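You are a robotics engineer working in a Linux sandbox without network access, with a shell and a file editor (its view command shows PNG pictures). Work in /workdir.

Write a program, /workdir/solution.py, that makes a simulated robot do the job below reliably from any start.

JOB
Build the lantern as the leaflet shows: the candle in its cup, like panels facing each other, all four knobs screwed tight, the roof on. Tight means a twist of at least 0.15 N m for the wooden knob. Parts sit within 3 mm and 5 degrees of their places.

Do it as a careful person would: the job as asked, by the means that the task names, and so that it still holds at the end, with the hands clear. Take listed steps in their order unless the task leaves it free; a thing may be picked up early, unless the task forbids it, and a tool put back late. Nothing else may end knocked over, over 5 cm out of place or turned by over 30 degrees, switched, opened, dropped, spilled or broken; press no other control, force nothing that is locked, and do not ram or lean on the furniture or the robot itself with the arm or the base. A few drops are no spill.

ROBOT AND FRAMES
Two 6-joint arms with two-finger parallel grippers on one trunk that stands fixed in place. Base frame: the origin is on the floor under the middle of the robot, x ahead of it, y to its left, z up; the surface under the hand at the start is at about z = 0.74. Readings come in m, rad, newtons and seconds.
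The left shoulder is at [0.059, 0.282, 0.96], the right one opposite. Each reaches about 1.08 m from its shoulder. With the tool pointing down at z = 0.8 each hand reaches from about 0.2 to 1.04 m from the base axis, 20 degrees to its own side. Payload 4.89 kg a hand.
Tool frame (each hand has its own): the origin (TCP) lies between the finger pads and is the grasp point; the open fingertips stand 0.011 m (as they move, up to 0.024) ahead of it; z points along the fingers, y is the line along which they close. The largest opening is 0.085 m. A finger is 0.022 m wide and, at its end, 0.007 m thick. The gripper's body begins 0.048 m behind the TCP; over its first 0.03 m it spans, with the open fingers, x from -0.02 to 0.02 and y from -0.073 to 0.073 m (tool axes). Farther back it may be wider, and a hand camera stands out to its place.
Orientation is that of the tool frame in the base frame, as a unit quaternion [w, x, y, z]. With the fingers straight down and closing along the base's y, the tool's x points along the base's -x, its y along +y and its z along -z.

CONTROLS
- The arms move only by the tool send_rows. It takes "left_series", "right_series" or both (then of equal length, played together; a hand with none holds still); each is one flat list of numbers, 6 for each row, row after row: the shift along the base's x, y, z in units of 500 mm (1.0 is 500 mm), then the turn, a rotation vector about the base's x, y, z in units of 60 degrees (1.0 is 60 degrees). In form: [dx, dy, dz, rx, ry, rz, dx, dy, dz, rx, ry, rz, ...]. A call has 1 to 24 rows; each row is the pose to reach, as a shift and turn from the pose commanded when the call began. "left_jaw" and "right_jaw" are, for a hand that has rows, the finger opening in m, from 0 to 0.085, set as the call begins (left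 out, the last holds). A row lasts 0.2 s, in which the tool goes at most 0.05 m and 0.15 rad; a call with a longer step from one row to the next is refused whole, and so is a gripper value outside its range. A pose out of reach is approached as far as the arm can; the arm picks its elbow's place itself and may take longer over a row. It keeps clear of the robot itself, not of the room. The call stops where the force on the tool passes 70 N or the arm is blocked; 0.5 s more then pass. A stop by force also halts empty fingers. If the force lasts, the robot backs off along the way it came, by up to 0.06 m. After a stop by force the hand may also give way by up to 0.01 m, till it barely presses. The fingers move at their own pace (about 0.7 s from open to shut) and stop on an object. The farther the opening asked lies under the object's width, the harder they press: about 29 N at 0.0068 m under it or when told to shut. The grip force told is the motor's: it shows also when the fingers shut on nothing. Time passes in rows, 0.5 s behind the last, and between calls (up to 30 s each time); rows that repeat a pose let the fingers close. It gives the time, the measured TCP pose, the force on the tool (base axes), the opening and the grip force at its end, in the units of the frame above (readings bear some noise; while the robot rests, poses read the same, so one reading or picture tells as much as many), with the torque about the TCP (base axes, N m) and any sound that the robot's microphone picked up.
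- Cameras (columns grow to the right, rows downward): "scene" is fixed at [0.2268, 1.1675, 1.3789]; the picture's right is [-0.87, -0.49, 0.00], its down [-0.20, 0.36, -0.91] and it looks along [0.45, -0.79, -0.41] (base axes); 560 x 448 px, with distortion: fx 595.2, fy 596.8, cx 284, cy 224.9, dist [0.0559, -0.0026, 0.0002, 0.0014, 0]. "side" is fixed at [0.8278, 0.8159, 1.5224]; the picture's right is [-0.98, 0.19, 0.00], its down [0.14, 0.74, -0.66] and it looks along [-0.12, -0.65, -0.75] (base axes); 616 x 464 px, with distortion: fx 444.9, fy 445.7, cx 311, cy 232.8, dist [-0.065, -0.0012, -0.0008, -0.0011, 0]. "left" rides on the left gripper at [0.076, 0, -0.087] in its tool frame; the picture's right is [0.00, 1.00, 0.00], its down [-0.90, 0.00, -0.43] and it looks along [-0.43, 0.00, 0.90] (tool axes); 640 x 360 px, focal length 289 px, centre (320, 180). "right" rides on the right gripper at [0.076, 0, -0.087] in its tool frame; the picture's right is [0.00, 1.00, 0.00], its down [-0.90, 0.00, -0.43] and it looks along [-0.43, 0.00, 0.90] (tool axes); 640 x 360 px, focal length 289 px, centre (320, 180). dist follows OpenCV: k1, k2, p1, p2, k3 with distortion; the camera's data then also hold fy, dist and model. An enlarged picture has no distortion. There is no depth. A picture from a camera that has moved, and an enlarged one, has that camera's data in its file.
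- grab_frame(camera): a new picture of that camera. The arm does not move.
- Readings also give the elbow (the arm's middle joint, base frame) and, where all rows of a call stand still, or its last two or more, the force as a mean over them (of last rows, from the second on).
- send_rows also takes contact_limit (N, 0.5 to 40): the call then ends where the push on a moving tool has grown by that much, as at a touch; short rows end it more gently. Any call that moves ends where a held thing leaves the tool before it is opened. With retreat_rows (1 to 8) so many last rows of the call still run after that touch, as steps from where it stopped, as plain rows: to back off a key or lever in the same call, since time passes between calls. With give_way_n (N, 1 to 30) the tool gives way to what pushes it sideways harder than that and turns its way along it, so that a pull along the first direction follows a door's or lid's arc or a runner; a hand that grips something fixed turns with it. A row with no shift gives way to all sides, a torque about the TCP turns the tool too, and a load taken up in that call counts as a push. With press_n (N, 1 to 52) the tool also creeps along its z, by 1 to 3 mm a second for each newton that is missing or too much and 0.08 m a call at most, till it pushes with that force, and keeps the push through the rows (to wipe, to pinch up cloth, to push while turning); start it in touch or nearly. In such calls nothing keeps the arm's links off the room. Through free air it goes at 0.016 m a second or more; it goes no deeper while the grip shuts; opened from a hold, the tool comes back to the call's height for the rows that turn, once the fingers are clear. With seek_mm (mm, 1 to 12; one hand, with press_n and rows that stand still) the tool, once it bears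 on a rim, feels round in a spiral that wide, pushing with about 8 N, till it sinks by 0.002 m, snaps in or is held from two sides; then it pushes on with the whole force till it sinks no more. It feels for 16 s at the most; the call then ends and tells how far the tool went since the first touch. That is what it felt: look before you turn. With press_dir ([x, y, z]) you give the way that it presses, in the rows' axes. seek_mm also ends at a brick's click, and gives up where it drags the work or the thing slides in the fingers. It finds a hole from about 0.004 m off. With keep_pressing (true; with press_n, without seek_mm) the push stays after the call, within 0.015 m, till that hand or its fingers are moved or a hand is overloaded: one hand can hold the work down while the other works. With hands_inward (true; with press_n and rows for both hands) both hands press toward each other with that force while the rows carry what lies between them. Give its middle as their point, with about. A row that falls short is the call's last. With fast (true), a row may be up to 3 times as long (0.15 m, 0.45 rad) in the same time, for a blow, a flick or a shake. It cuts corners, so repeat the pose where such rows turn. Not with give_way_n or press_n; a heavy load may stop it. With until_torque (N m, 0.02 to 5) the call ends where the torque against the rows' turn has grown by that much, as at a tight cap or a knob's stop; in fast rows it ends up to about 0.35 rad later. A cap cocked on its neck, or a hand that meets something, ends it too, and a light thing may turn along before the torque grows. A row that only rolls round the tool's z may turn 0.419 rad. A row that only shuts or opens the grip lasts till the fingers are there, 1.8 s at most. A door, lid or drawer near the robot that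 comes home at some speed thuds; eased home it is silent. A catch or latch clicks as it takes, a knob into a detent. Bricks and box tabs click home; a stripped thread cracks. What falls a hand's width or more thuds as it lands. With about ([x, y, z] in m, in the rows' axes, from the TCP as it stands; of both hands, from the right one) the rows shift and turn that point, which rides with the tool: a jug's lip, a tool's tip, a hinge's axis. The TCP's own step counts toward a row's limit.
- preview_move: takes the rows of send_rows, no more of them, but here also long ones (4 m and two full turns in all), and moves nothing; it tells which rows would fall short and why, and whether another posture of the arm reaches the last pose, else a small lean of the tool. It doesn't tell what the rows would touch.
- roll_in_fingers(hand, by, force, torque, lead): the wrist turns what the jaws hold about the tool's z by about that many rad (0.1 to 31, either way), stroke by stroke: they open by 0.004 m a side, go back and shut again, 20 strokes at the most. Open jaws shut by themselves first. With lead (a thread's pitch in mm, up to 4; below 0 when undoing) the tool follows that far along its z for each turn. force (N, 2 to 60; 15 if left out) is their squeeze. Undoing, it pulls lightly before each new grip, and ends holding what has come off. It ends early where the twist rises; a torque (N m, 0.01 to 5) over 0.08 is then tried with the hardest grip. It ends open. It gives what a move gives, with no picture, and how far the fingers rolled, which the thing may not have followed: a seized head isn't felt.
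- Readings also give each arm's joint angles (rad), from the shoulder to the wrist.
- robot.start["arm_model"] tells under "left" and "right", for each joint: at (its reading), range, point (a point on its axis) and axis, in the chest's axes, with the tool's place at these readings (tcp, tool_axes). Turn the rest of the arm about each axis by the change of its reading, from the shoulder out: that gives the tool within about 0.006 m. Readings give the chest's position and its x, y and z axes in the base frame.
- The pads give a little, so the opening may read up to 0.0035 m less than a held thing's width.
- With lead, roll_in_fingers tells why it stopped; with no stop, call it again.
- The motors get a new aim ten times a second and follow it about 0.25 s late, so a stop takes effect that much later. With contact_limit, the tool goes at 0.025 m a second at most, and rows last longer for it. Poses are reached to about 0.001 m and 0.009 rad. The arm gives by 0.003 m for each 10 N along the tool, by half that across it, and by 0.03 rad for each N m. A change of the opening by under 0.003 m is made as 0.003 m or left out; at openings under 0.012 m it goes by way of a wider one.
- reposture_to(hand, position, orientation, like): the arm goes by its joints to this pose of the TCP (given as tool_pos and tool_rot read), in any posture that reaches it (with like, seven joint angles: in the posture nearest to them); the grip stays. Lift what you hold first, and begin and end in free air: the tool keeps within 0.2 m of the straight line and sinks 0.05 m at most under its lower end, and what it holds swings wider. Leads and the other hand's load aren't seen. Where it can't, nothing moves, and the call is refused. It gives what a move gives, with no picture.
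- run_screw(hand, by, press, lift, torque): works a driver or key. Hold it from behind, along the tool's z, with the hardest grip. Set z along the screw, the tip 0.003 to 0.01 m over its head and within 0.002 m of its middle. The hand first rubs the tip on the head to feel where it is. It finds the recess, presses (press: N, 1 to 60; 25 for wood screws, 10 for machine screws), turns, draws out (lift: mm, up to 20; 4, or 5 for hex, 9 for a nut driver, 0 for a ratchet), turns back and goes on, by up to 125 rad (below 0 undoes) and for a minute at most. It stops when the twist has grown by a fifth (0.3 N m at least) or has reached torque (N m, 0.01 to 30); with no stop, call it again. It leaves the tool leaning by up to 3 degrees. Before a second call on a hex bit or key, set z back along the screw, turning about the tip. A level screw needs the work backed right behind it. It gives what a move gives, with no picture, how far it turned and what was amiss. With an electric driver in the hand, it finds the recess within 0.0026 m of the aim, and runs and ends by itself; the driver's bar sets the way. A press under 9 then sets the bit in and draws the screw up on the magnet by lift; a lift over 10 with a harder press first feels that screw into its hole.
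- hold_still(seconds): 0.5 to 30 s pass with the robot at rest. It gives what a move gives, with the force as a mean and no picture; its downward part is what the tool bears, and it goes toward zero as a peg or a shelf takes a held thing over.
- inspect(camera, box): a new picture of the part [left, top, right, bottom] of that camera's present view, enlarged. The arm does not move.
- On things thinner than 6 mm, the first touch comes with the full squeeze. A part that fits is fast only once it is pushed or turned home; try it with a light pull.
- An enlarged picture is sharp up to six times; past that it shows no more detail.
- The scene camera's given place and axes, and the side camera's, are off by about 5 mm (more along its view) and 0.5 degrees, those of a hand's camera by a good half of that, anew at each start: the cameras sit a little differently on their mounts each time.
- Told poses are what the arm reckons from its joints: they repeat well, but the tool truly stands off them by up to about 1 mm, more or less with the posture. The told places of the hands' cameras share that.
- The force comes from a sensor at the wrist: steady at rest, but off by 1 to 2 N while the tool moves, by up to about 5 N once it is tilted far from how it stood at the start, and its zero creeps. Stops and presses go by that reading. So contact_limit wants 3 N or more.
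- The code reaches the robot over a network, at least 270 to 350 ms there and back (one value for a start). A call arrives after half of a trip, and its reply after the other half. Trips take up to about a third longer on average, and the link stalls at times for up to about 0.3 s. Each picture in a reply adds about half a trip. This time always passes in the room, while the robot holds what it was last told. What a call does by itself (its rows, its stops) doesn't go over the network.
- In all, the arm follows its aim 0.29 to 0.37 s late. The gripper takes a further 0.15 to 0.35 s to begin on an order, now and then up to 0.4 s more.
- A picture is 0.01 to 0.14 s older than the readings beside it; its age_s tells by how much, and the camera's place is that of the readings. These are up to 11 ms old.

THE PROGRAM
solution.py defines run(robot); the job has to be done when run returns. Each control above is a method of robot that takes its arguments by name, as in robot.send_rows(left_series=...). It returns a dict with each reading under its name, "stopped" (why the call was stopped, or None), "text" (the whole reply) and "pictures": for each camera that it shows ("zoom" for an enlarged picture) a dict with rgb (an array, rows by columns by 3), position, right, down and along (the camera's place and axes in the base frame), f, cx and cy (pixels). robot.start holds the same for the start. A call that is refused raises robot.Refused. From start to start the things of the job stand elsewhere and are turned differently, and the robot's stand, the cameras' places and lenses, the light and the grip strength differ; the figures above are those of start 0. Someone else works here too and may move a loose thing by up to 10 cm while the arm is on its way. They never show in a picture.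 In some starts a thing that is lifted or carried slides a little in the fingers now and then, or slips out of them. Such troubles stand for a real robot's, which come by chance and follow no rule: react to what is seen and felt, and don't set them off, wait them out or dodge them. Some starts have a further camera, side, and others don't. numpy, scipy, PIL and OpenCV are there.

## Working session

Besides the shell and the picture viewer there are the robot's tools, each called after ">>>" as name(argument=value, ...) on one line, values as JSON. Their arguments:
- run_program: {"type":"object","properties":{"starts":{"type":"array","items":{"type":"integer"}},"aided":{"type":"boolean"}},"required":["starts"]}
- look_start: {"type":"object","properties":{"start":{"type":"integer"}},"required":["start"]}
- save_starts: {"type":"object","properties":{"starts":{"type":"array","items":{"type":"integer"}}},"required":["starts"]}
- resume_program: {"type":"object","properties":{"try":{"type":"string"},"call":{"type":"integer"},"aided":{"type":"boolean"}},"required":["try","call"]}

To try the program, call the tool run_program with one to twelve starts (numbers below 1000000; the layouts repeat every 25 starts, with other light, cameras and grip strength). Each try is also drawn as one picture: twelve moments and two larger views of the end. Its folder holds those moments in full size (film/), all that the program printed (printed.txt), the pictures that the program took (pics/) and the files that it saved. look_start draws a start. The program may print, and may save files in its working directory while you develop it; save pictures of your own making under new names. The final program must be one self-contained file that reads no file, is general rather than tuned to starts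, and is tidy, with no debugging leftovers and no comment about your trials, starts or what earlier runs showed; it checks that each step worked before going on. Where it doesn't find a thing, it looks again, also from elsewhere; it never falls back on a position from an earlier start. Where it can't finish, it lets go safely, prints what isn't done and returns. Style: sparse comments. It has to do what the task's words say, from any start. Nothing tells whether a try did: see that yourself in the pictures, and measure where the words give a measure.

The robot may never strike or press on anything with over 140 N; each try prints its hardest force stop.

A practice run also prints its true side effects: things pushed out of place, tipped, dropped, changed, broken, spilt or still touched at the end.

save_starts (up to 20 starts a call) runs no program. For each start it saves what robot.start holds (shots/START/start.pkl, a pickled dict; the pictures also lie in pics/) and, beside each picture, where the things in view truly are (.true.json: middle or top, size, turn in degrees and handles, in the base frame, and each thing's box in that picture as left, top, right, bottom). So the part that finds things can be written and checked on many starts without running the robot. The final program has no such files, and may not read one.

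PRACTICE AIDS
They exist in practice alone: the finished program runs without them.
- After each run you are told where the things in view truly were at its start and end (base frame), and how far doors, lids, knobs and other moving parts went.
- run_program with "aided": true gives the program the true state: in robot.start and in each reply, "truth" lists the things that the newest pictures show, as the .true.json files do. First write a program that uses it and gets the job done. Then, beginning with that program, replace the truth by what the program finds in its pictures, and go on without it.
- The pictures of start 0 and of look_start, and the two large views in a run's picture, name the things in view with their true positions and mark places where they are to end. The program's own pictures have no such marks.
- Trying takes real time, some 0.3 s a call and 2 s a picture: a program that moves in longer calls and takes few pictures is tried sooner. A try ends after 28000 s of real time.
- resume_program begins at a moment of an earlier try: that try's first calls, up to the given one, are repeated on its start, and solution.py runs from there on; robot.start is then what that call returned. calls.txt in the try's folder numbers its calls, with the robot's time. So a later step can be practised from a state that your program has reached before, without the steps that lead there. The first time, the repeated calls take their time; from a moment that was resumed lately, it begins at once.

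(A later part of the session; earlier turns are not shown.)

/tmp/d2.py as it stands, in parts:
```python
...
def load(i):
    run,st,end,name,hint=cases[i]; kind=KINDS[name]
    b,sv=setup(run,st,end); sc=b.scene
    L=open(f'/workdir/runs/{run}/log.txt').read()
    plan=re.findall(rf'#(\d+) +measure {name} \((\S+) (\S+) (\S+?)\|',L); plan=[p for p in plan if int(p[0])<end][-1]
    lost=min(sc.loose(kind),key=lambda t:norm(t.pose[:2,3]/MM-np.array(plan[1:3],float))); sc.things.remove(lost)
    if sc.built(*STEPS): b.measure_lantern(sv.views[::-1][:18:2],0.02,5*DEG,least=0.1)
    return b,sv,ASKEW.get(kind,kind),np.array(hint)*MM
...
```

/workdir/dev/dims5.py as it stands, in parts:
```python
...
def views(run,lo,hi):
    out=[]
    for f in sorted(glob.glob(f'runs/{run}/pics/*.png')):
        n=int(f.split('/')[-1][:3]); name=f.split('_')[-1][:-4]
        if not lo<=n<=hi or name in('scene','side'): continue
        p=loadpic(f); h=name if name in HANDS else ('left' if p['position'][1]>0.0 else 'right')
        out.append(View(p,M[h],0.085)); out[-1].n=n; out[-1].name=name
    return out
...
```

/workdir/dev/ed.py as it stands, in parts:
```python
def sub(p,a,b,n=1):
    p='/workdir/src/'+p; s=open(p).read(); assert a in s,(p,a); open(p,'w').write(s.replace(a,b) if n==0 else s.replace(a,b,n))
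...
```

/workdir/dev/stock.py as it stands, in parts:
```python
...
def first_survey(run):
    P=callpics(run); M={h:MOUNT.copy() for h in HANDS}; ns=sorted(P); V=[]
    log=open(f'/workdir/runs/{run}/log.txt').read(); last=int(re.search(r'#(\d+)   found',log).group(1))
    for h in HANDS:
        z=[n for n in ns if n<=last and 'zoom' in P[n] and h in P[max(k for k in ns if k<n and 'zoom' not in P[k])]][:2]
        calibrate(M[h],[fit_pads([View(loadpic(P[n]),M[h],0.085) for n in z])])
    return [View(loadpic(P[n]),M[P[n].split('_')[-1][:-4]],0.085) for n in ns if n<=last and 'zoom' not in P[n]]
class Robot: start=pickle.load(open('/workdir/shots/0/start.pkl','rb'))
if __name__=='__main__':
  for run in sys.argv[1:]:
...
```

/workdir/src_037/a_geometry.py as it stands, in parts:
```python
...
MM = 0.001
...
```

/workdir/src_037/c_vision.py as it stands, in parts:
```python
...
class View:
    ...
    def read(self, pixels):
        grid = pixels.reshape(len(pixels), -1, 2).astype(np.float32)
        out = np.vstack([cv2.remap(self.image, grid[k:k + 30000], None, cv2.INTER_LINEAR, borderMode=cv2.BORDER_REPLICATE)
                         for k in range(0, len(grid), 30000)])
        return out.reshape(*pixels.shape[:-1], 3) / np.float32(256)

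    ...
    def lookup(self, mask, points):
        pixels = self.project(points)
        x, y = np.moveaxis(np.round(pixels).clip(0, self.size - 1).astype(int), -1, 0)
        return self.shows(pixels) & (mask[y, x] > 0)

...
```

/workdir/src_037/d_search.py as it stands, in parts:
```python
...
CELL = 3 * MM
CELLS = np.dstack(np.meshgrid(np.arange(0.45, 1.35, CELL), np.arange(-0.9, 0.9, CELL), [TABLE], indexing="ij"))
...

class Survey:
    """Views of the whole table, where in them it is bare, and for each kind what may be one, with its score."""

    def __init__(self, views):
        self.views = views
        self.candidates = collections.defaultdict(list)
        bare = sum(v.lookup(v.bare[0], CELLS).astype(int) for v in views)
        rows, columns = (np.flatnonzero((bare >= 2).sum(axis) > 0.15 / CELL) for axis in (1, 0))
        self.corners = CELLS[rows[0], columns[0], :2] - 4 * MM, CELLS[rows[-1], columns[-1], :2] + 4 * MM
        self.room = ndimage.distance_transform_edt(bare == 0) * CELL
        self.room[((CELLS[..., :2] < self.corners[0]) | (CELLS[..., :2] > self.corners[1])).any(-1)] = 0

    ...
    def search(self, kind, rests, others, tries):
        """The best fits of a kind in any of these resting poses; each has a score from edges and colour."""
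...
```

```bash
cd /workdir && cat src/c_vision.py && cat src/e_arm.py
```

```text
# ---------------------------------------------------------------- pictures and model fitting

MOUNT_SPREAD = np.array([3 * MM] * 3 + [0.3 * DEG] * 3)
RESTING = np.array([0.02, 0.02, 0.001, 0.002, 0.002, 0.3])
PERCHED = np.array([0.02, 0.02, 0.004, 0.06, 0.06, 0.3])


def tint(rgb):
    return np.log(rgb + 12)


class View:
    """A hand camera's picture, with the tool's pose and the camera's true place on the tool."""

    def __init__(self, picture, mount, opening):
        told = np.eye(4)
        told[:3, :3] = Rotation.from_matrix(np.c_[picture["right"], picture["down"], picture["along"]]).as_matrix()
        told[:3, 3] = picture["position"]
        self.tool = told @ inv(MOUNT)
        self.mount = mount
        self.fingers = fingers(round(max(opening, 0) / MM))
        self.f = picture["f"]
        self.centre = np.array([picture["cx"], picture["cy"]]) - 0.5
        self.size = np.array(picture["rgb"].shape[1::-1])
        image = cv2.GaussianBlur(picture["rgb"].astype(np.float32), (0, 0), 0.8)
        self.image = (256 * image).astype(np.uint16)
        self.edges, self.noise = self.find_edges(image)

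    @property
    def camera(self):
        return self.tool @ self.mount

    def in_tool(self):
        """The same picture, with the tool's frame for the world."""
        view = copy.copy(self)
        view.tool = np.eye(4)
        return view

    def project(self, points):
        q = apply(inv(self.camera), points)
        return q[..., :2] / np.maximum(q[..., 2:], 1e-4) * self.f + self.centre

    def scale(self, point):
        """Pixels to the metre at this point."""
        return self.f / max(apply(inv(self.camera), point)[2], 0.02)

    def shows(self, pixels, border=3):
        return (pixels > border).all(-1) & (pixels < self.size - 1 - border).all(-1)

    def read(self, pixels):
        grid = pixels.reshape(len(pixels), -1, 2).astype(np.float32)
        out = np.vstack([cv2.remap(self.image, grid[k:k + 30000], None, cv2.INTER_LINEAR, borderMode=cv2.BORDER_REPLICATE)
                         for k in range(0, len(grid), 30000)])
        return out.reshape(*pixels.shape[:-1], 3) / np.float32(256)

    def find_edges(self, image):
        """Thin edges as unit vectors of twice their normal's angle, and the noise in the gradient."""
        gx, gy = (cv2.Sobel(image, cv2.CV_32F, *d, scale=1 / 8) for d in ((1, 0), (0, 1)))
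        double = np.dstack([dot(gx, gx) - dot(gy, gy), 2 * dot(gx, gy)])
        power = norm(double) + 1e-6
        noise = max(1.0, 3 * float(np.sqrt(np.quantile(power[::4, ::4], 0.3))))
        angle = np.arctan2(double[..., 1], double[..., 0]) / 2
        x, y = np.meshgrid(*(np.arange(n, dtype=np.float32) for n in self.size))
        ridge = np.ones(power.shape, bool)
        for s in (-1, 1):
            ridge &= power >= cv2.remap(power, x + s * np.cos(angle), y + s * np.sin(angle), cv2.INTER_LINEAR)
        return (double * (127 * ridge / (power + 4 * noise ** 2))[..., None]).round().astype(np.int8), noise

    def free_of(self, solids):
        """The pixels that show none of these convex solids."""
        free = np.ones(self.image.shape[:2], np.uint8)
        for solid in solids:
            cv2.fillConvexPoly(free, cv2.convexHull(self.project(solid).clip(-2e4, 2e4).astype(np.int32)), 0)
        return cv2.erode(free, np.ones((2 * int(self.f / 100) + 1,) * 2, np.uint8))

    def free_of_gripper(self):
        return self.free_of([apply(self.tool, solid) for solid in self.fingers.solids])

    def bare(self):
        """The pixels that show empty table top, and the table's colour."""
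        colours = tint(cv2.GaussianBlur(self.image / np.float32(256), (0, 0), 0.8))
        slope = np.sqrt(sum(cv2.Sobel(colours, cv2.CV_32F, *d, scale=1 / 8) ** 2 for d in ((1, 0), (0, 1))).mean(2))
        smooth = (slope < max(0.012, 4 * np.quantile(slope[::4, ::4], 0.1))) * self.free_of_gripper
        count, labels, stats, _ = cv2.connectedComponentsWithStats(cv2.erode(smooth, np.ones((3, 3))), connectivity=4)
        pixels = self.project(grid(0.5, 0.01) * [0.4, 1, 1] + [0.85, 0, TABLE])
        x, y = pixels[self.shows(pixels)].astype(int).T
        votes = np.bincount(labels[y, x], minlength=count) * (np.arange(count) > 0)
        table = np.median(colours[labels == votes.argmax()][::7], axis=0)
        bare = np.zeros(count, np.uint8)
        for label in np.flatnonzero((stats[:, 4] > 1500) & (votes > 0)):
            bare[label] = np.std(np.median(colours[labels == label][::7], axis=0) - table) < 0.02
        return bare[labels], table

    def lookup(self, mask, points):
        pixels = self.project(points)
        x, y = np.moveaxis(np.round(pixels).clip(0, self.size - 1).astype(int), -1, 0)
        return self.shows(pixels) & (mask[y, x] > 0)

    def normals(self, points, tangents):
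        along = self.project(points + 1e-4 * tangents) - self.project(points)
        return along[:, ::-1] * [1, -1] / np.maximum(norm(along), 1e-9)[:, None]

    def nearest_edges(self, pixels, normals, reach):
        """Distance along each normal to the best edge, and how clear that edge is (0 to 1)."""
        steps = np.arange(-2 * np.ceil(reach) - 3, 2 * np.ceil(reach) + 4) / 2
        tangents = normals[:, ::-1] * [1, -1]
        grid = (pixels[:, None, None] + steps[:, None, None] * normals[:, None, None]
                + np.arange(-2, 3)[:, None] * tangents[:, None, None])
        profile = self.read(grid).mean(2)
        slope = norm(profile[:, 2:] - profile[:, :-2])
        before, here, after = slope[:, :-2], slope[:, 1:-1], slope[:, 2:]
        steps = steps[2:-2]
        merit = (here >= after) * (here > before) * here / (here + 6 * self.noise) * np.exp(-(steps / reach) ** 2)
        best = np.arange(len(pixels)), merit.argmax(1)
        before, here, after = before[best], here[best], after[best]
        distance = steps[best[1]] + 0.25 * ((before - after) / np.minimum(before - 2 * here + after, -1e-6)).clip(-1, 1)
        return distance, (merit[best] > 0) * here ** 2 / (here ** 2 + (1.5 * self.noise) ** 2)


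@functools.lru_cache(20)
def edge_field(view, blur, masked):
    """A view's edges spread over some pixels, in bytes about 128; the third channel tells where the picture counts."""
    free = view.free_of_gripper.copy() if masked else np.ones_like(view.free_of_gripper)
    free[[0, -1]] = free[:, [0, -1]] = 0
    spread = cv2.GaussianBlur((view.edges * free[..., None]).astype(np.float32), (0, 0), blur) * float(2.5 * blur / 127)
    return (np.dstack([spread * (free / np.maximum(norm(spread), 1))[..., None], free]) * 127 + 128.5).astype(np.uint8)


def in_line(eye, middle, radius, others):
    """Those of the others that may come between the eye and a ball."""
    if not others:
        return []
    sight, toward = middle - eye, np.array([apply(T, shape.middle) for shape, T in others]) - eye
    shares = (toward @ sight / (sight @ sight)).clip(0, 1)
    misses = 0.8 * norm(toward - np.outer(shares, sight)) - radius * shares
    return [body for body, miss in zip(others, misses) if miss < body[0].radius]


def visible_outline(view, shape, T, others):
    eye = view.camera[:3, 3]
    points, tangents = shape.outline(apply(inv(T), eye))
    world = apply(T, points)
    seen = view.shows(view.project(world))
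    for other, P in in_line(eye, apply(T, shape.middle), shape.radius, others + [(view.fingers, view.tool)] * (shape is not PADS)):
        back = inv(P)
        seen[seen] = ~other.hides(apply(back, eye), apply(back, world[seen]), 0.7 * MM)
    return points[seen], tangents[seen]


def edge_support(view, points, tangents, shifts, blur, masked):
    """Summed edge response, and the number of points that count, for each shift of an outline."""
    field = edge_field(view, 2 ** (round(2 * np.log2(max(blur, 0.8))) / 2), masked)
    nx, ny = view.normals(points + shifts.mean(0), tangents).T.astype(np.float32)
    back = inv(view.camera)
    a, b = apply(back, points).astype(np.float32), (shifts @ back[:3, :3].T).astype(np.float32)
    zoom = np.float32(view.f) / np.maximum(a[:, 2] + b[:, 2:], np.float32(0.01))
    u, v = ((a[:, k] + b[:, k:k + 1]) * zoom + np.float32(view.centre[k]) for k in (0, 1))
    found = cv2.remap(field, u, v, cv2.INTER_LINEAR, borderValue=(128, 128, 128)) - np.float32(128)
    return (found[..., 0] @ (nx * nx - ny * ny) + found[..., 1] @ (2 * nx * ny)) / 127, found[..., 2].sum(1) / 127


def best_guess(views, shape, guesses, shifts, step, others, masked=True, most=300):
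    """Of all the guessed poses, each under all the shifts, the one that most edges agree with, and its merit."""
    best, top = guesses[0], -np.inf
    for T in guesses:
        support, count = np.zeros(len(shifts)), np.zeros(len(shifts))
        for view in views:
            points, tangents = visible_outline(view, shape, T, others)
            if len(points) > 4:
                thin = slice(None, None, 1 + len(points) // most)
                s, n = edge_support(view, apply(T, points[thin]), tangents[thin] @ T[:3, :3].T, shifts,
                                    0.6 * step * view.scale(apply(T, shape.middle)), masked)
                support += s
                count += n
        merit = support / np.maximum(count, max(0.7 * count.max(), 0.2 * min(len(shape.points), most) * len(views)))
        if merit.max() > top:
            best, top = shift(*shifts[merit.argmax()]) @ T, merit.max()
    return best, top


def grid(reach, step, a=(1, 0, 0), b=(0, 1, 0)):
    ticks = np.arange(-round(reach / step), round(reach / step) + 1) * step
    return (ticks[:, None, None] * np.asarray(a) + ticks[:, None] * np.asarray(b)).reshape(-1, 3)


class Matches:
    """Edge points of a shape, each with the line in the picture that it was found on."""

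    def __init__(self, view, shape, T, others, reach):
        self.view = view
        self.points, tangents = visible_outline(view, shape, T, others)
        if not len(self.points):
            return
        world = apply(T, self.points)
        pixels = view.project(world)
        self.normals = view.normals(world, tangents @ T[:3, :3].T)
        reach = max(2.0, reach * view.scale(world.mean(0)))
        distance, self.clear = view.nearest_edges(pixels, self.normals, reach)
        self.lines = (pixels * self.normals).sum(1) + distance
        self.width = reach / 2

    def equations(self, T):
        """Residuals (pixels), their weights, and their change with the point's place."""
        camera = self.view.camera
        world = apply(T, self.points)
        q = apply(inv(camera), world)
        residual = self.lines - (self.view.project(world) * self.normals).sum(1)
        slope = np.c_[self.normals, -(self.normals * q[:, :2]).sum(1) / q[:, 2]] * self.view.f / q[:, 2:]
        return residual, self.clear / (1 + (residual / self.width) ** 2) ** 2, slope @ camera[:3, :3].T, world


class Fit:
    """A shape's pose, fitted to the edges in some views; quality is the share of its edges found."""

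    def __init__(self, views, shape, T, spread=RESTING, others=(), reach=1.5 * MM, prior=None):
        prior = T if prior is None else prior
        stiffness = np.diag(spread ** -2.0)
        stiffness[3:, 3:] += (not shape.period) * 1e6 * np.outer(T[:3, 2], T[:3, 2])
        self.pose, self.quality, self.count = T, 0.0, 0
        for share in (1, 0.7, 0.45, 0.3, 0.2):
            self.matches = [m for m in (Matches(v, shape, self.pose, list(others), share * reach) for v in views)
                            if len(m.points)]
            if not self.matches:
                return
            for _ in range(3):
                A, b = stiffness.copy(), stiffness @ offset(self.pose, prior)
                for match in self.matches:
                    residual, weight, slope, world = match.equations(self.pose)
                    J = np.c_[slope, np.cross(world - self.pose[:3, 3], slope)]
                    A += J.T @ (J * weight[:, None]) / 2
                    b += J.T @ (weight * residual) / 2
                self.pose = moved(self.pose, np.linalg.solve(A, b))
        for match in self.matches:
            match.trust = match.equations(self.pose)[1]
        weights = np.concatenate([m.trust for m in self.matches])
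        self.quality, self.count = weights.mean(), len(weights)


def locate(views, shape, T, reach, swing, others=(), spread=RESTING):
    """Fits a shape that lies within reach (m) and swing (rad) of pose T, at that height."""
    others = list(others)
    step = max(reach / 14, 0.6 * MM, 0.8 / max(v.scale(T[:3, 3]) for v in views))
    while True:
        width = max(norm(shape.vertices[:, :2]).max(), shape.radius * np.sin(lean(T)))
        turns = round(swing * width / step / 1.5)
        guesses = [spun(T, shape.middle, k * swing / max(turns, 1) * UP) for k in range(-turns, turns + 1)]
        T = best_guess(views, shape, guesses, grid(reach, step), step, others)[0]
        if step <= 1.5 * MM:
            return Fit(views, shape, T, spread, others, 1.5 * step + 0.5 * MM)
        reach, swing, step = 2 * step, min(swing, 3 * step / width), max(step / 3, 1.2 * MM)


def calibrate(mount, groups):
    """Corrects a camera's mount (in place) from groups of fits; each group saw one thing at rest."""
    poses = [fits[0].pose for fits, _, _ in groups]
    size = 6 + 6 * len(groups)
    for width in (30, 10, 4, 2, 1.5, 1.5):
        A, b = np.zeros((size, size)), np.zeros(size)
        A[:6, :6] = np.diag(MOUNT_SPREAD ** -2.0)
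        b[:6] = A[:6, :6] @ offset(mount, MOUNT)
        for k, (fits, prior, spread) in enumerate(groups):
            own = np.arange(6 + 6 * k, 12 + 6 * k)
            A[own, own] = spread ** -2.0
            b[own] = spread ** -2.0 * offset(poses[k], prior)
            both = np.r_[0:6, own]
            for fit in fits:
                for match in fit.matches:
                    residual, _, slope, world = match.equations(poses[k])
                    weight = match.trust / (1 + (residual / width) ** 2) * 30 / max(match.trust.sum(), 30)
                    tool, eye = match.view.tool[:3, :3], match.view.camera[:3, 3]
                    J = np.c_[-slope @ tool, -np.cross(world - eye, slope) @ tool,
                              slope, np.cross(world - poses[k][:3, 3], slope)]
                    A[np.ix_(both, both)] += J.T @ (J * weight[:, None])
                    b[both] += J.T @ (weight * residual)
        change = np.linalg.solve(A, b)
        mount[:] = moved(mount, change[:6])
        poses = [moved(T, change[6 + 6 * k:12 + 6 * k]) for k, T in enumerate(poses)]
    return poses


def fit_pads(views):
    """Finds the open pads in the hand's own pictures, as a group for calibrate."""
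    views = [v.in_tool() for v in views]
    spread = np.array([3 * MM] * 3 + [0.3 * DEG] * 3)
    guesses = [best_guess(views, PADS, [shift(z=z)], grid(13 * MM, 0.6 * MM), 0.6 * MM, [], masked=False)[0]
               for z in np.arange(-12, 13, 1.5) * MM]
    best = max((Fit(views, PADS, T, spread, reach=0.8 * MM) for T in guesses), key=lambda fit: fit.quality)
    return [Fit(views, PADS, best.pose, spread, reach=0.6 * MM)], np.eye(4), np.array([0.1 * MM] * 3 + [0.002] * 3)


# ---------------------------------------------------------------- the arms

SHOULDER = np.array([0.06, 0.42, 0.96])
UPPER_ARM, FOREARM, SIDESTEP, WRIST, TOOL = 0.425, 0.392, 0.134, 0.1, 0.2418
DOWN = rot_y(np.pi)
ROW_UNITS = np.array([0.5] * 3 + [60 * DEG] * 3)
WIDE_OPEN = 0.085
TURN_STEP = 0.5 * DEG


class Trouble(Exception):
    """Things are not as they were thought to be."""


class Arm:
    """The geometry of one arm, with the elbow up."""

    def __init__(self, name):
        self.name = name
        self.side = 1 if name == "left" else -1
        self.mirror = np.array([1, self.side, 1])
        self.shoulder = SHOULDER * self.mirror

    def joints(self, T):
        x, z, position = (T[..., :3, k] * self.mirror for k in (0, 2, 3))
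        wrist = position - TOOL * z - SHOULDER
        swing = np.arctan2(wrist[..., 1], wrist[..., 0]) + np.arcsin(SIDESTEP / norm(wrist[..., :2]).clip(SIDESTEP))
        ahead = np.stack([np.cos(swing), np.sin(swing), 0 * swing], -1)
        across = np.cross(UP, ahead)
        link = np.cross(z, across)
        link /= norm(link).clip(1e-9)[..., None]
        out, up = dot(wrist - WRIST * link, ahead), (wrist - WRIST * link)[..., 2]
        elbow = np.arccos(((out ** 2 + up ** 2 - UPPER_ARM ** 2 - FOREARM ** 2) / (2 * UPPER_ARM * FOREARM)).clip(-1, 1))
        lift = np.arctan2(out, up) - np.arctan2(FOREARM * np.sin(elbow), UPPER_ARM + FOREARM * np.cos(elbow))
        return np.stack([swing, lift, elbow, np.arctan2(-link[..., 2], dot(link, ahead)),
                         np.arccos(-dot(z, across).clip(-1, 1)),
                         np.arctan2(-dot(x, np.cross(link, z)), -dot(x, link))], -1)

    def forward(self, joints):
        """The tool's pose, and points along the forearm and wrist."""
        swing, lift, elbow, pitch, bend, roll = joints
        ahead = np.array([np.cos(swing), np.sin(swing), 0])
        across = np.cross(UP, ahead)
        link = np.cos(pitch) * ahead - np.sin(pitch) * UP
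        z = np.sin(bend) * np.cross(across, link) - np.cos(bend) * across
        x = -np.cos(roll) * link - np.sin(roll) * np.cross(link, z)
        steps = [SHOULDER + UPPER_ARM * (np.sin(lift) * ahead + np.cos(lift) * UP)]
        steps += [FOREARM / 8 * (np.sin(lift + elbow) * ahead + np.cos(lift + elbow) * UP)] * 8
        steps += [-SIDESTEP / 3 * across] * 3 + [WRIST / 2 * link] * 2
        points = np.cumsum(steps, axis=0) * self.mirror
        x, z = x * self.mirror, z * self.mirror
        T = np.eye(4)
        T[:3] = np.c_[x, np.cross(z, x), z, points[-1] + TOOL * z]
        return T, points

    def strain(self, T):
        """0 where a pose is easy, about 1 at the end of a joint's range, infinite beyond."""
        _, _, elbow, _, bend, roll = np.moveaxis(self.joints(T), -1, 0)
        strain = ((35 - elbow / DEG).clip(0) / 24) ** 2 + ((np.abs(roll) - 2.0).clip(0) / 1.2) ** 2
        return np.where((elbow > 10 * DEG) & (np.abs(roll) < 2.97) & (np.sin(bend) > 0.35), strain, np.inf)

    def pulled_in(self, T):
        """The pose, drawn toward the shoulder as far as it takes to reach it."""
        inward = (self.shoulder - T[:3, 3]) * [1, 1, 0]
        options = np.array([shift(*(k * 4 * MM * inward / norm(inward))) @ T for k in range(60)])
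        return options[np.argmax(self.joints(options)[:, 2] > 14 * DEG)]

    def sweep(self, A, B):
        """Poses on the way from A (left out) to B, with the joints turning evenly."""
        a, b = self.joints(A), self.joints(B)
        count = int(max(norm(B[:3, 3] - A[:3, 3]) / 0.04, np.abs(b - a).max() / 0.12)) + 1
        while True:
            poses = [self.forward(a + (b - a) * k / count)[0] for k in range(count + 1)]
            if max(norm(offset(P, Q).reshape(2, 3) / [[0.042], [0.125]]).max() for P, Q in zip(poses, poses[1:])) <= 1:
                return poses[1:]
            count += 1 + count // 8


class Hand(Arm):
    """An arm with its gripper and camera; grip is the held thing's pose in the tool frame."""

    def __init__(self, robot, name):
        super().__init__(name)
        self.robot = robot
        self.mount = MOUNT.copy()
        self.held = self.grip = None
        self.note(robot.start)

    def note(self, reply):
        w, x, y, z = reply[f"{self.name}_tool_rot"]
        self.pose = pose(reply[f"{self.name}_tool_pos"], Rotation.from_quat([x, y, z, w]).as_rotvec())
        self.opening = reply[f"{self.name}_grip_width"]
        self.force = np.array(reply[f"{self.name}_force"])
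        self.torque = np.array(reply[f"{self.name}_ft_torque"])
        self.stopped = reply["stopped"]
        if self.held and self.opening < self.held.form.width - min(5 * MM, 0.7 * self.held.form.width):
            lost, self.held = self.held, None
            lost.pose = self.pose @ self.grip
            raise Trouble(f"the {lost.kind.name} slipped out of the fingers")
        return reply

    def follow(self, poses, jaw=None, **options):
        """Moves through the poses; tells whether it got to the end without a stop."""
        if jaw is not None:
            options[f"{self.name}_jaw"] = float(np.clip(jaw, 0, WIDE_OPEN))
        for k in range(0, len(poses), 22):
            rows = np.ravel([offset(self.pose, T) / ROW_UNITS for T in poses[k:k + 22]])
            self.note(self.robot.send_rows(**{f"{self.name}_series": rows.tolist()}, **options))
            dbg(self, 'rows', len(poses[k:k + 22]), options, poses[k:k + 22][-1])  # dbg
            if self.stopped:
                return False
        return True

    def move(self, poses, **options):
        if not self.follow(poses, **options):
            raise Trouble(f"the {self.name} hand was stopped ({self.stopped})")

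    def snapped(self, T):
        """The arm only takes whole millimetre steps along the tool's axes: the nearest such place to T's."""
        return self.pose @ shift(*np.round(apply(inv(self.pose), T[:3, 3]) / MM) * MM)

    def creep(self, position, step=MM, limit=6):
        """Shifts the tool straight to a position in whole steps; tells whether it got there untouched."""
        poses = [self.snapped(T) for T in line(shift(*self.pose[:3, 3]), shift(*position), 1.01 * step)]
        return self.follow(poses, contact_limit=limit)

    def square_up(self, goal):
        """Turns the tool as in goal, in the whole steps that the arm takes."""
        for _ in range(2):
            turn = np.round(offset(np.eye(4), inv(self.pose) @ goal)[3:] / TURN_STEP * 0.9) * TURN_STEP
            if turn.any():
                level = self.pose @ pose(turn=turn)
                self.move(line(self.pose, level, turn=0.04) + [level])

    def set_jaw(self, opening):
        self.follow([self.pose], jaw=opening)

    def view(self, picture):
        return View(picture, self.mount, self.opening)

    def look(self):
        view = self.view(self.robot.grab_frame(camera=self.name)["pictures"][self.name])
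        self.pose = view.tool
        return view

    def enlarge(self, box):
        return self.view(self.robot.inspect(camera=self.name, box=[int(v) for v in box])["pictures"]["zoom"])

    def close_up(self, wide, points):
        """An enlarged picture of these points, from where the wide view was just taken."""
        pixels = wide.project(points).clip(0, wide.size)
        middle, half = (pixels.max(0) + pixels.min(0)) / 2, np.ptp(pixels, axis=0) / 2 + 8
        half = wide.size * np.clip((half / wide.size).max(), 1 / 10, 1 / 2)
        middle = middle.clip(half, wide.size - half)
        return self.enlarge([*(middle - half), *(middle + half)])

    def calibrate(self):
        """Finds the camera's true place from its view of the open fingers; tells whether that worked."""
        group = fit_pads([self.enlarge(box) for box in ((50, 205, 290, 340), (350, 205, 590, 340))])
        dbg('calibrate', self.name, group[0][0].quality)  # dbg
        if group[0][0].quality > 0.65:
            calibrate(self.mount, [group])
        return group[0][0].quality > 0.65
```

```bash
cd /workdir && cat > dev/edge.py <<'EOF'
exec(open('/workdir/dev/stock.py').read().split("if __name__")[0])
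import glob,os
tiles=[]
for run in sys.argv[1:]:
    try: V=first_survey(run)
    except Exception as e: print(run,e); continue
    bare = sum(v.lookup(v.bare[0], CELLS).astype(int) for v in V)
    np.save('/tmp/bare_%s.npy'%run,bare.astype(np.uint8))
    im=cv2.applyColorMap((np.minimum(bare,6)*42).astype(np.uint8),cv2.COLORMAP_VIRIDIS)[::-1,::-1].copy()
    cv2.putText(im,run,(5,20),0,0.6,(255,255,255),1)
    tiles.append(im)
while len(tiles)%3: tiles.append(0*tiles[0])
cv2.imwrite('/tmp/edge.png',np.vstack([np.hstack(tiles[k:k+3]) for k in range(0,len(tiles),3)]))
EOF
ls runs | sed 's/_.*//' | sort | uniq -c | tail -12; timeout 500 python3 dev/edge.py 024_start32 024_start37 024_start51 027_start58 029_start67 029_start74 030_start82 037_start89 037_start88
```

```text
      5 026
      9 027
      4 028
     10 029
     10 030
     10 031
      1 032
      1 033
      2 034
      1 035
      1 036
      9 037
```

View /tmp/edge.png

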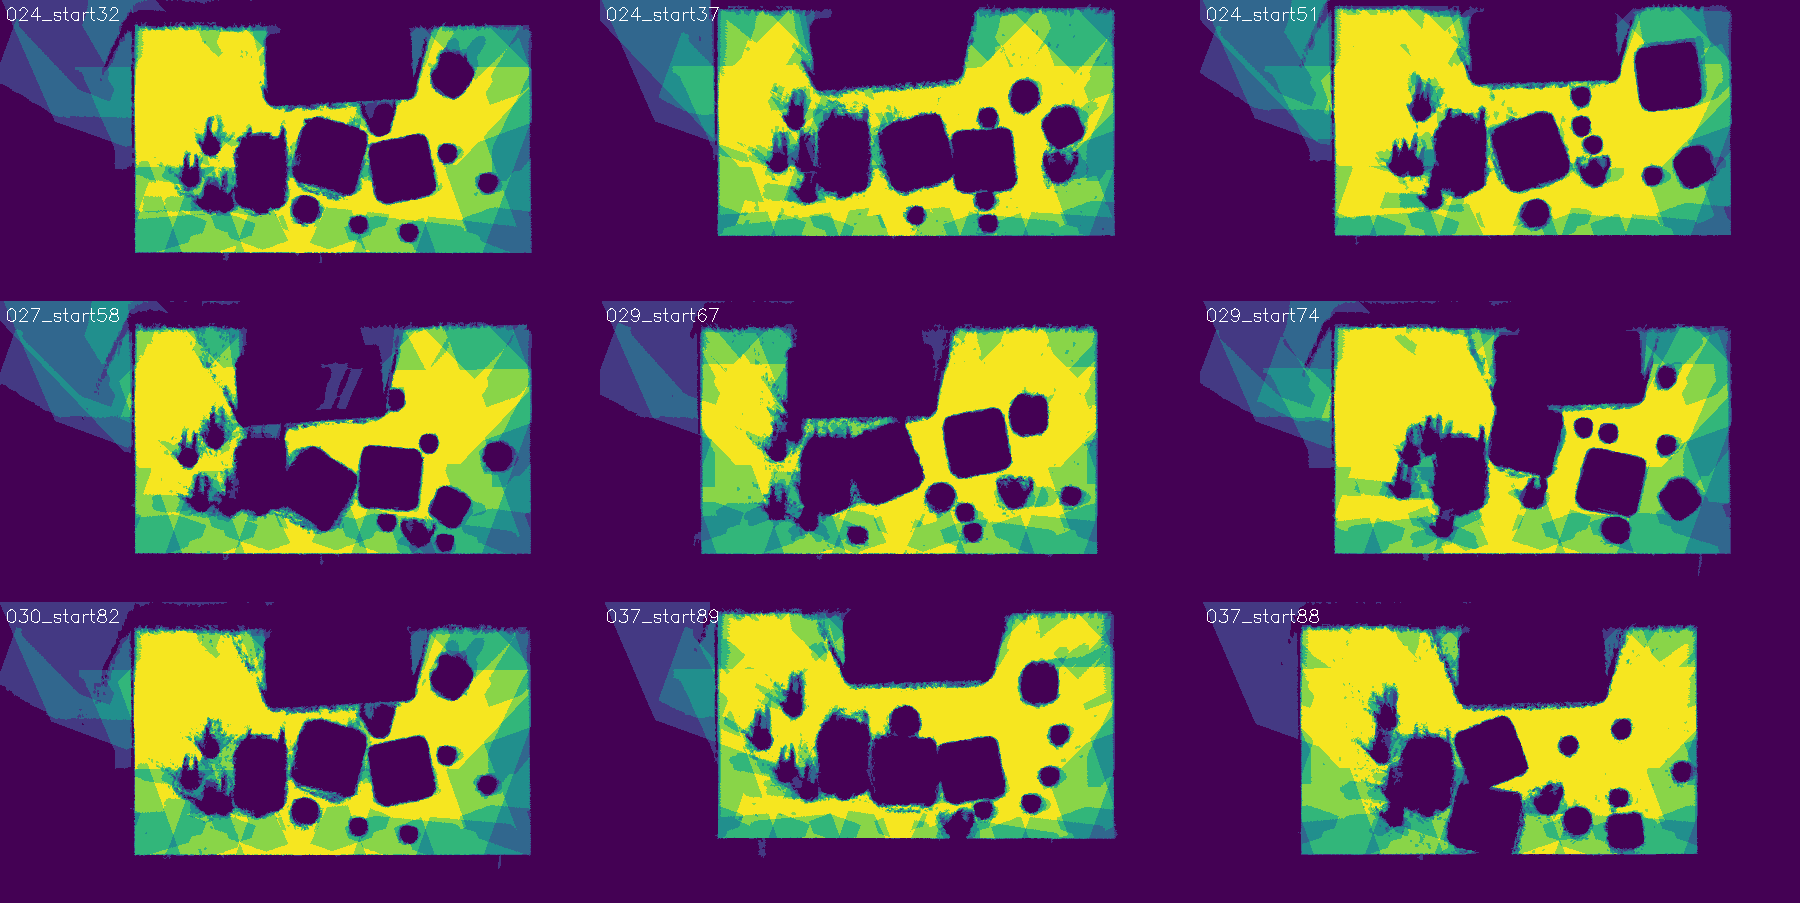

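```bash
cd /workdir && ls -d runs/0{16,24,27,29,30,31,37}_start* | sed 's#runs/##' > /tmp/rl; wc -l /tmp/rl; (head -35 /tmp/rl | xargs timeout 560 python3 dev/edge.py > /tmp/e1.txt 2>&1 &  tail -n +36 /tmp/rl | xargs timeout 560 python3 dev/edge.py > /tmp/e2.txt 2>&1; wait); cat /tmp/e1.txt /tmp/e2.txt | head; ls /tmp/bare_* | wc -l
```

```text
68 /tmp/rl
68
```

```bash
cd /workdir && cat > dev/edge2.py <<'EOF'
exec(open('/workdir/dev/common.py').read())
import glob,re
for f in sorted(glob.glob('/tmp/bare_*.npy')):
    run=f[10:-4]; bare=np.load(f).astype(int)
    log=open(f'/workdir/runs/{run}/log.txt').read()
    m=re.search(r'found rack \(?\[?([-0-9. ]+)',log)
    l=[x for x in log.splitlines() if 'found rack' in x][0]
    nums=[float(x) for x in re.findall(r'-?\d+\.\d+',l.split('rack')[1])][:2]
    rack=np.array(nums)
    if rack.max()>5: rack=rack/1000
    out=[]
    for mode in (0,1,2):
        top=bare>=2
        if mode==1: top=ndimage.binary_propagation(bare>=6,mask=top)
        if mode==2:
            lab,n=ndimage.label(top); top=np.isin(lab,np.flatnonzero(np.bincount(lab[bare>=6],minlength=n+1)>300))
        rows, columns = (np.flatnonzero(top.sum(axis) > 0.15 / CELL) for axis in (1, 0))
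        c=np.r_[CELLS[rows[0], columns[0], :2] - 4 * MM-rack, CELLS[rows[-1], columns[-1], :2] + 4 * MM-rack]
        out.append(np.round((c-[-0.228,-0.815,0.47,0.385])*1000).astype(int))
    print(run,*out)
EOF
timeout 300 python3 dev/edge2.py
```

```text
016_start10 [ -6   3 -18  -1] [ -6   3 -18  -1] [ -6   3 -18  -1]
016_start11 [ -7   3 -16 173] [ -7   3 -16  -1] [ -7   3 -16  -1]
016_start13 [ -6   3 -18  -1] [ -6   3 -18  -1] [ -6   3 -18  -1]
016_start14 [ -5   1 -20  57] [ -5   1 -20  57] [ -5   1 -20  57]
016_start15 [ -6   3 -18  -4] [ -6   3 -18  -4] [ -6   3 -18  -4]
016_start17 [ -6   4 -18   0] [ -6   4 -18   0] [ -6   4 -18   0]
016_start18 [ -7   3 -16  38] [ -7   3 -16  -1] [ -7   3 -16  -1]
016_start20 [ -6   3 -18  38] [ -6   3 -18  38] [ -6   3 -18  38]
016_start21 [ -6   3 -21  -4] [ -6   3 -21  -4] [ -6   3 -21  -4]
016_start9 [ -7   2 -16  -2] [ -7   2 -16  -2] [ -7   2 -16  -2]
024_start23 [ -7   2 -19   1] [ -7   2 -19   1] [ -7   2 -19   1]
024_start30 [ -7   4 -16  60] [ -7   4 -16   0] [ -7   4 -16   0]
024_start32 [ -6   3  60 251] [ -6   3 -18  -1] [ -6   3 -18  -1]
024_start37 [ -5   4  10 264] [ -5   4 -14   0] [ -5   4 -14   0]
024_start41 [ -6   1 -18  -3] [ -6   1 -18  -3] [ -6   1 -18  -3]
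024_start44 [ -7   6 -16  56] [ -7   6 -16  -4] [ -7   6 -16  -4]
024_start47 [ -5   5 -17  -2] [ -5   5 -17  -2] [ -5   5 -17  -2]
024_start49 [ -7   2 -19  91] [ -7   2 -19  -2] [ -7   2 -19  -2]
024_start50 [ -6   2 -18  -5] [ -6   2 -18  -5] [ -6   2 -18  -5]
024_start51 [ -6   2   9 325] [ -6   2   9 325] [ -6   2   9 325]
027_start52 [ -7   3 -16  -1] [ -7   3 -16  -1] [ -7   3 -16  -1]
027_start53 [ -6   2 -15  -2] [ -6   2 -15  -2] [ -6   2 -15  -2]
027_start54 [ -6   4 -21  -3] [ -6   4 -21  -3] [ -6   4 -21  -3]
027_start58 [ -6   3  60 326] [ -6   3 -15  -1] [ -6   3 -15  -1]
027_start59 [ -7   2 -19  -2] [ -7   2 -19  -2] [ -7   2 -19  -2]
027_start60 [ -7   3 -16  -1] [ -7   3 -16  -1] [ -7   3 -16  -1]
027_start63 [ -7   3 -16 101] [ -7   3 -16  -1] [ -7   3 -16  -1]
027_start64 [ -6   2 -15  82] [ -6   2 -15  70] [ -6   2 -15  70]
027_start65 [ -7   2 -13  -2] [ -7   2 -13  -2] [ -7   2 -13  -2]
029_start66 [ -8   4 -17  -3] [ -8   4 -17  -3] [ -8   4 -17  -3]
029_start67 [ -6   4 -18 162] [ -6   4 -18   0] [ -6   4 -18   0]
029_start68 [ -6   4 -21  -3] [ -6   4 -21  -3] [ -6   4 -21  -3]
029_start69 [ -6   2 -18  91] [ -6   2 -18  -2] [ -6   2 -18  -2]
029_start70 [ -6   3 -18  -1] [ -6   3 -21  -1] [ -6   3 -21  -1]
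029_start71 [ -7   4 -16  45] [ -7   4 -16  45] [ -7   4 -16  45]
029_start72 [ -5   4 -17   0] [ -5   4 -17   0] [ -5   4 -17   0]
029_start73 [ -7   3 -19  -1] [ -7   3 -19  -1] [ -7   3 -19  -1]
029_start74 [ -6   5  60 190] [ -6   5  60 190] [ -6   5  60 190]
029_start75 [ -7   2 -16  -2] [ -7   2 -16  -2] [ -7   2 -16  -2]
030_start76 [ -4   3 -16  -1] [ -4   3 -16  -1] [ -4   3 -16  -1]
030_start77 [ -6   2 -18  -2] [ -6   2 -18  -2] [ -6   2 -18  -2]
030_start78 [ -6   1 -21  -3] [ -6   1 -21  -3] [ -6   1 -21  -3]
030_start79 [ -7   4 -19  -3] [ -7   4 -19  -3] [ -7   4 -19  -3]
030_start80 [ -6   3 -21  -1] [ -6   3 -21  -1] [ -6   3 -21  -1]
030_start81 [ -6   2 -15  -2] [ -6   2 -15  -2] [ -6   2 -15  -2]
030_start82 [ -6   5 -18 259] [ -6   5 -21  -2] [ -6   5 -21  -2]
030_start83 [ -6   3 -21  -4] [ -6   3 -21  -4] [ -6   3 -21  -4]
030_start84 [ -7   3 -13 107] [ -7   3 -13  -4] [ -7   3 -13  -4]
030_start85 [ -6   2 -18  -2] [ -6   2 -18  -2] [ -6   2 -18  -2]
031_start86 [ -7   0 -13  -1] [ -7   0 -13  -1] [ -7   0 -13  -1]
031_start87 [ -5   4 -17  -3] [ -5   4 -17  -3] [ -5   4 -17  -3]
031_start88 [ -5   4 -17   0] [ -5   4 -17   0] [ -5   4 -17   0]
031_start89 [ -8   4 -20 135] [ -8   4 -20 135] [ -8   4 -20 135]
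031_start90 [ -6   3 -15  -4] [ -6   3 -15  -4] [ -6   3 -15  -4]
031_start91 [ -7   2 -19  -2] [ -7   2 -19  -2] [ -7   2 -19  -2]
031_start92 [ -7   2 -16  -2] [ -7   2 -16  -2] [ -7   2 -16  -2]
031_start93 [ -6   3 -18  29] [ -6   3 -18  -1] [ -6   3 -18  -1]
031_start94 [ -6   2 -21  -5] [ -6   2 -21  -5] [ -6   2 -21  -5]
031_start95 [ -7   3 -16  -1] [ -7   3 -16  -1] [ -7   3 -16  -1]
037_start86 [ -7   0 -16  -1] [ -7   0 -16  -1] [ -7   0 -16  -1]
037_start88 [ -7   4 -13   0] [ -7   4 -13   0] [ -7   4 -13   0]
037_start89 [ -8   4 -20 129] [ -8   4 -20 129] [ -8   4 -20 129]
037_start90 [ -6   3 -15  -1] [ -6   3 -15  -1] [ -6   3 -15  -1]
037_start91 [ -7   2 -16  -5] [ -7   2 -16  -5] [ -7   2 -16  -5]
037_start92 [ -7   3 -16  -1] [ -7   3 -16  -1] [ -7   3 -16  -1]
037_start93 [ -6   3 -18  -1] [ -6   3 -18  -1] [ -6   3 -18  -1]
037_start94 [ -6   2 -18  -5] [ -6   2 -18  -5] [ -6   2 -18  -5]
037_start95 [ -7   2 -16  -5] [ -7   2 -16  -5] [ -7   2 -16  -5]
```

```bash
cd /workdir && cat > dev/edge2.py <<'EOF'
exec(open('/workdir/dev/common.py').read())
import glob,re
res=[]
for f in sorted(glob.glob('/tmp/bare_*.npy')):
    run=f[10:-4]; bare=np.load(f).astype(int)
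    log=open(f'/workdir/runs/{run}/log.txt').read()
    l=[x for x in log.splitlines() if 'found rack' in x][0]
    nums=[float(x) for x in re.findall(r'-?\d+\.\d+',l.split('rack')[1])][:2]
    rack=np.array(nums)
    if rack.max()>5: rack=rack/1000
    out=[]
    for mode in (0,1,2):
        if mode==0:
            rows, columns = (np.flatnonzero(ndimage.binary_propagation((bare>=6).sum(axis) > 0.15 / CELL, mask=(bare>=2).sum(axis) > 0.15 / CELL)) for axis in (1, 0))
        else:
            top=ndimage.binary_propagation(bare>=6,mask=ndimage.binary_opening(bare>=2,np.ones((3+2*mode,)*2)))
            rows, columns = (np.flatnonzero(top.sum(axis) > 0.15 / CELL) for axis in (1, 0))
        c=np.r_[CELLS[rows[0], columns[0], :2] - 4 * MM-rack, CELLS[rows[-1], columns[-1], :2] + 4 * MM-rack]
        out.append(np.round((c-[-0.228,-0.815,0.47,0.385])*1000).astype(int))
    res.append(out)
res=np.array(res)
for m in range(3): print(m,res[:,m].min(0),res[:,m].max(0))
EOF
timeout 300 python3 dev/edge2.py
```

```text
0 [ -8   0 -21  -5] [-4  6 60  1]
1 [ -8   1 -23  -7] [ -4   6   9 325]
2 [ -8   1 -24  -7] [ -4   6   9 325]
```

```bash
cd /workdir && python3 - <<'EOF'
exec(open('dev/ed.py').read())
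sub('d_search.py','''        rows, columns = (np.flatnonzero((bare >= 2).sum(axis) > 0.15 / CELL) for axis in (1, 0))
''','''        columns = extent(bare)
        rows = extent(bare[:, columns].T)
''')
sub('d_search.py','''class Survey:''','''def extent(bare):
    """The columns of cells that the table top spans; a wall of its colour lies apart and shows in fewer views."""
    sure, likely = ((bare >= views).sum(0) > 0.15 / CELL for views in (6, 2))
    return np.flatnonzero(ndimage.binary_propagation(sure, mask=likely))


class Survey:''')
EOF
python3 build.py >/dev/null; cat > dev/edge2.py <<'EOF'
exec(open('/workdir/dev/common.py').read())
import glob,re
res=[]
for f in sorted(glob.glob('/tmp/bare_*.npy')):
    run=f[10:-4]; bare=np.load(f).astype(int)
    log=open(f'/workdir/runs/{run}/log.txt').read()
    l=[x for x in log.splitlines() if 'found rack' in x][0]
    nums=[float(x) for x in re.findall(r'-?\d+\.\d+',l.split('rack')[1])][:2]
    rack=np.array(nums)
    if rack.max()>5: rack=rack/1000
    columns=extent(bare); rows=extent(bare[:,columns].T)
    c=np.r_[CELLS[rows[0], columns[0], :2] - 4 * MM-rack, CELLS[rows[-1], columns[-1], :2] + 4 * MM-rack]
    res.append(np.round((c-[-0.228,-0.815,0.47,0.385])*1000).astype(int))
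res=np.array(res)
print(res.min(0),res.max(0))
EOF
timeout 300 python3 dev/edge2.py; cat dev/common.py | head -20
```

```text
[ -8   0 -21  -5] [ -4   6 -12   1]
import glob,json,pickle,time,sys
def dbg(*a): pass
dbg_draw=dbg_save=dbg
for _f in sorted(glob.glob('/workdir/src/*.py')): exec(compile(open(_f).read(),_f,'exec'))
np.set_printoptions(precision=2,suppress=True,linewidth=170)
def loadpic(f):
    c=json.load(open(f.replace('.png','.json'))); c['rgb']=cv2.imread(f)[:,:,::-1].copy(); return c
def at(x,y,yaw,z=0.74): return pose((x,y,z),(0,0,yaw*DEG))
def draw(v,items,im=None):
    im=(v.image // 256).astype(np.uint8) if im is None else im
    for sh,T in items:
        P,_=visible_outline(v,sh,T,[])
        for p in v.project(apply(T,P)): cv2.circle(im,tuple(np.round(p*16).astype(int)),10,(255,0,0),-1,cv2.LINE_AA,4)
    return im
def sheet(ims,out,cols=3,scale=1):
    ims=[cv2.resize(i,(640,360)) if i.shape[:2]!=(360,640) else i for i in ims]
    while len(ims)%cols: ims.append(ims[0]*0)
    W=np.vstack([np.hstack(ims[i:i+cols]) for i in range(0,len(ims),cols)])[:,:,::-1]
    cv2.imwrite(out,cv2.resize(W,None,fx=scale,fy=scale,interpolation=cv2.INTER_AREA))
def callpics(run):
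```

```bash
cd /workdir && grep -n -i "SETBACK\|found cup\|INJ\|check cup\|near\b" runs/037_start95/log.txt | cut -c1-170 | head -30; ls runs/037_start95 | head -50
```

```text
65:#42   found cup (965.9 -138.9 740.7|-0.0 t0.0) standing 0.46
100:#62 INJECT cup (895.8 -37.3 914.7|-0.2 t0.3)
103:#64 SETBACK the cup slipped out of the fingers
139:#102   found cup (931.3 -74.4 740.6|-0.0 t0.0) standing 0.47
163:#113   near <0.14 0.09 0.03|-0.01 -0.00 0.11> q 0.65 n 82
174:#121   check cup <-0.85 -0.24 0.06|-0.04 0.05 -0.00> q 0.55 0.24 n 104
190:#133   near <-0.81 -0.23 0.12|0.00 -0.01 0.00> q 0.55 n 62
274:#177   near <-0.85 -0.27 0.01|0.00 -0.01 0.00> q 0.59 n 63
357:#220   near <-0.89 -0.24 -0.05|-0.00 -0.01 0.00> q 0.58 n 64
440:#263   near <-0.93 -0.19 0.06|-0.00 -0.01 0.00> q 0.56 n 64
523:#306   near <-0.98 -0.23 -0.10|-0.00 -0.01 -0.01> q 0.56 n 64
606:#349   near <-0.99 -0.23 -0.10|-0.00 -0.01 0.00> q 0.57 n 62
685:#388 SETBACK the candle does not go in
760:#451   near <-0.94 -0.41 -0.04|0.00 -0.01 0.00> q 0.56 n 61
845:#496   near <-1.01 -0.32 -0.13|0.00 -0.01 0.00> q 0.58 n 62
929:#540   near <-0.96 -0.34 -0.10|-0.00 -0.01 0.01> q 0.57 n 62
1012:#583   near <-1.00 -0.35 -0.08|-0.00 -0.02 0.00> q 0.57 n 63
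1097:#628   near <-1.09 -0.42 -0.01|0.00 -0.02 -0.00> q 0.57 n 63
1182:#673   near <-0.96 -0.44 -0.02|0.00 -0.01 -0.00> q 0.57 n 61
1261:#712 SETBACK the candle does not go in
1336:#775   near <-0.94 -0.47 -0.05|0.00 -0.01 -0.00> q 0.59 n 62
1421:#820   near <-1.04 -0.55 -0.06|0.00 -0.02 -0.00> q 0.57 n 63
1506:#865   near <-1.03 -0.50 -0.15|0.00 -0.01 -0.00> q 0.58 n 62
1589:#908   near <-1.03 -0.51 -0.13|0.00 -0.01 0.00> q 0.56 n 64
1672:#951   near <-0.87 -0.65 0.02|0.01 -0.01 0.00> q 0.56 n 63
1755:#994   near <-0.99 -0.50 -0.06|0.00 -0.01 -0.00> q 0.59 n 62
1834:#1033 SETBACK the candle does not go in
1909:#1096   near <-0.97 -0.52 -0.11|0.00 -0.01 -0.00> q 0.59 n 62
1992:#1139   near <-0.94 -0.51 -0.11|0.00 -0.01 -0.00> q 0.58 n 62
2076:#1183   near <-0.91 -0.64 -0.02|0.00 -0.01 0.00> q 0.57 n 63
calls.txt
d0045_measure.jpg
d0053_lantern.jpg
d0057_measure.jpg
d0104_measure.jpg
d0113_grip.jpg
d0113_lantern.jpg
d0113_near.jpg
d0121_check.jpg
d0121_lantern.jpg
d0123_measure.jpg
d0133_grip.jpg
d0133_lantern.jpg
d0133_near.jpg
d0177_grip.jpg
d0177_lantern.jpg
d0177_near.jpg
d0220_grip.jpg
d0220_lantern.jpg
d0220_near.jpg
d0263_grip.jpg
d0263_lantern.jpg
d0263_near.jpg
d0306_grip.jpg
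d0306_lantern.jpg
d0306_near.jpg
d0349_grip.jpg
d0349_lantern.jpg
d0349_near.jpg
d0394_grip.jpg
d0439_lantern.jpg
d0441_measure.jpg
d0451_grip.jpg
d0451_lantern.jpg
d0451_near.jpg
d0496_grip.jpg
d0496_lantern.jpg
d0496_near.jpg
d0540_grip.jpg
d0540_lantern.jpg
d0540_near.jpg
d0583_grip.jpg
d0583_lantern.jpg
d0583_near.jpg
d0628_grip.jpg
d0628_lantern.jpg
d0628_near.jpg
d0673_grip.jpg
d0673_lantern.jpg
d0673_near.jpg
```

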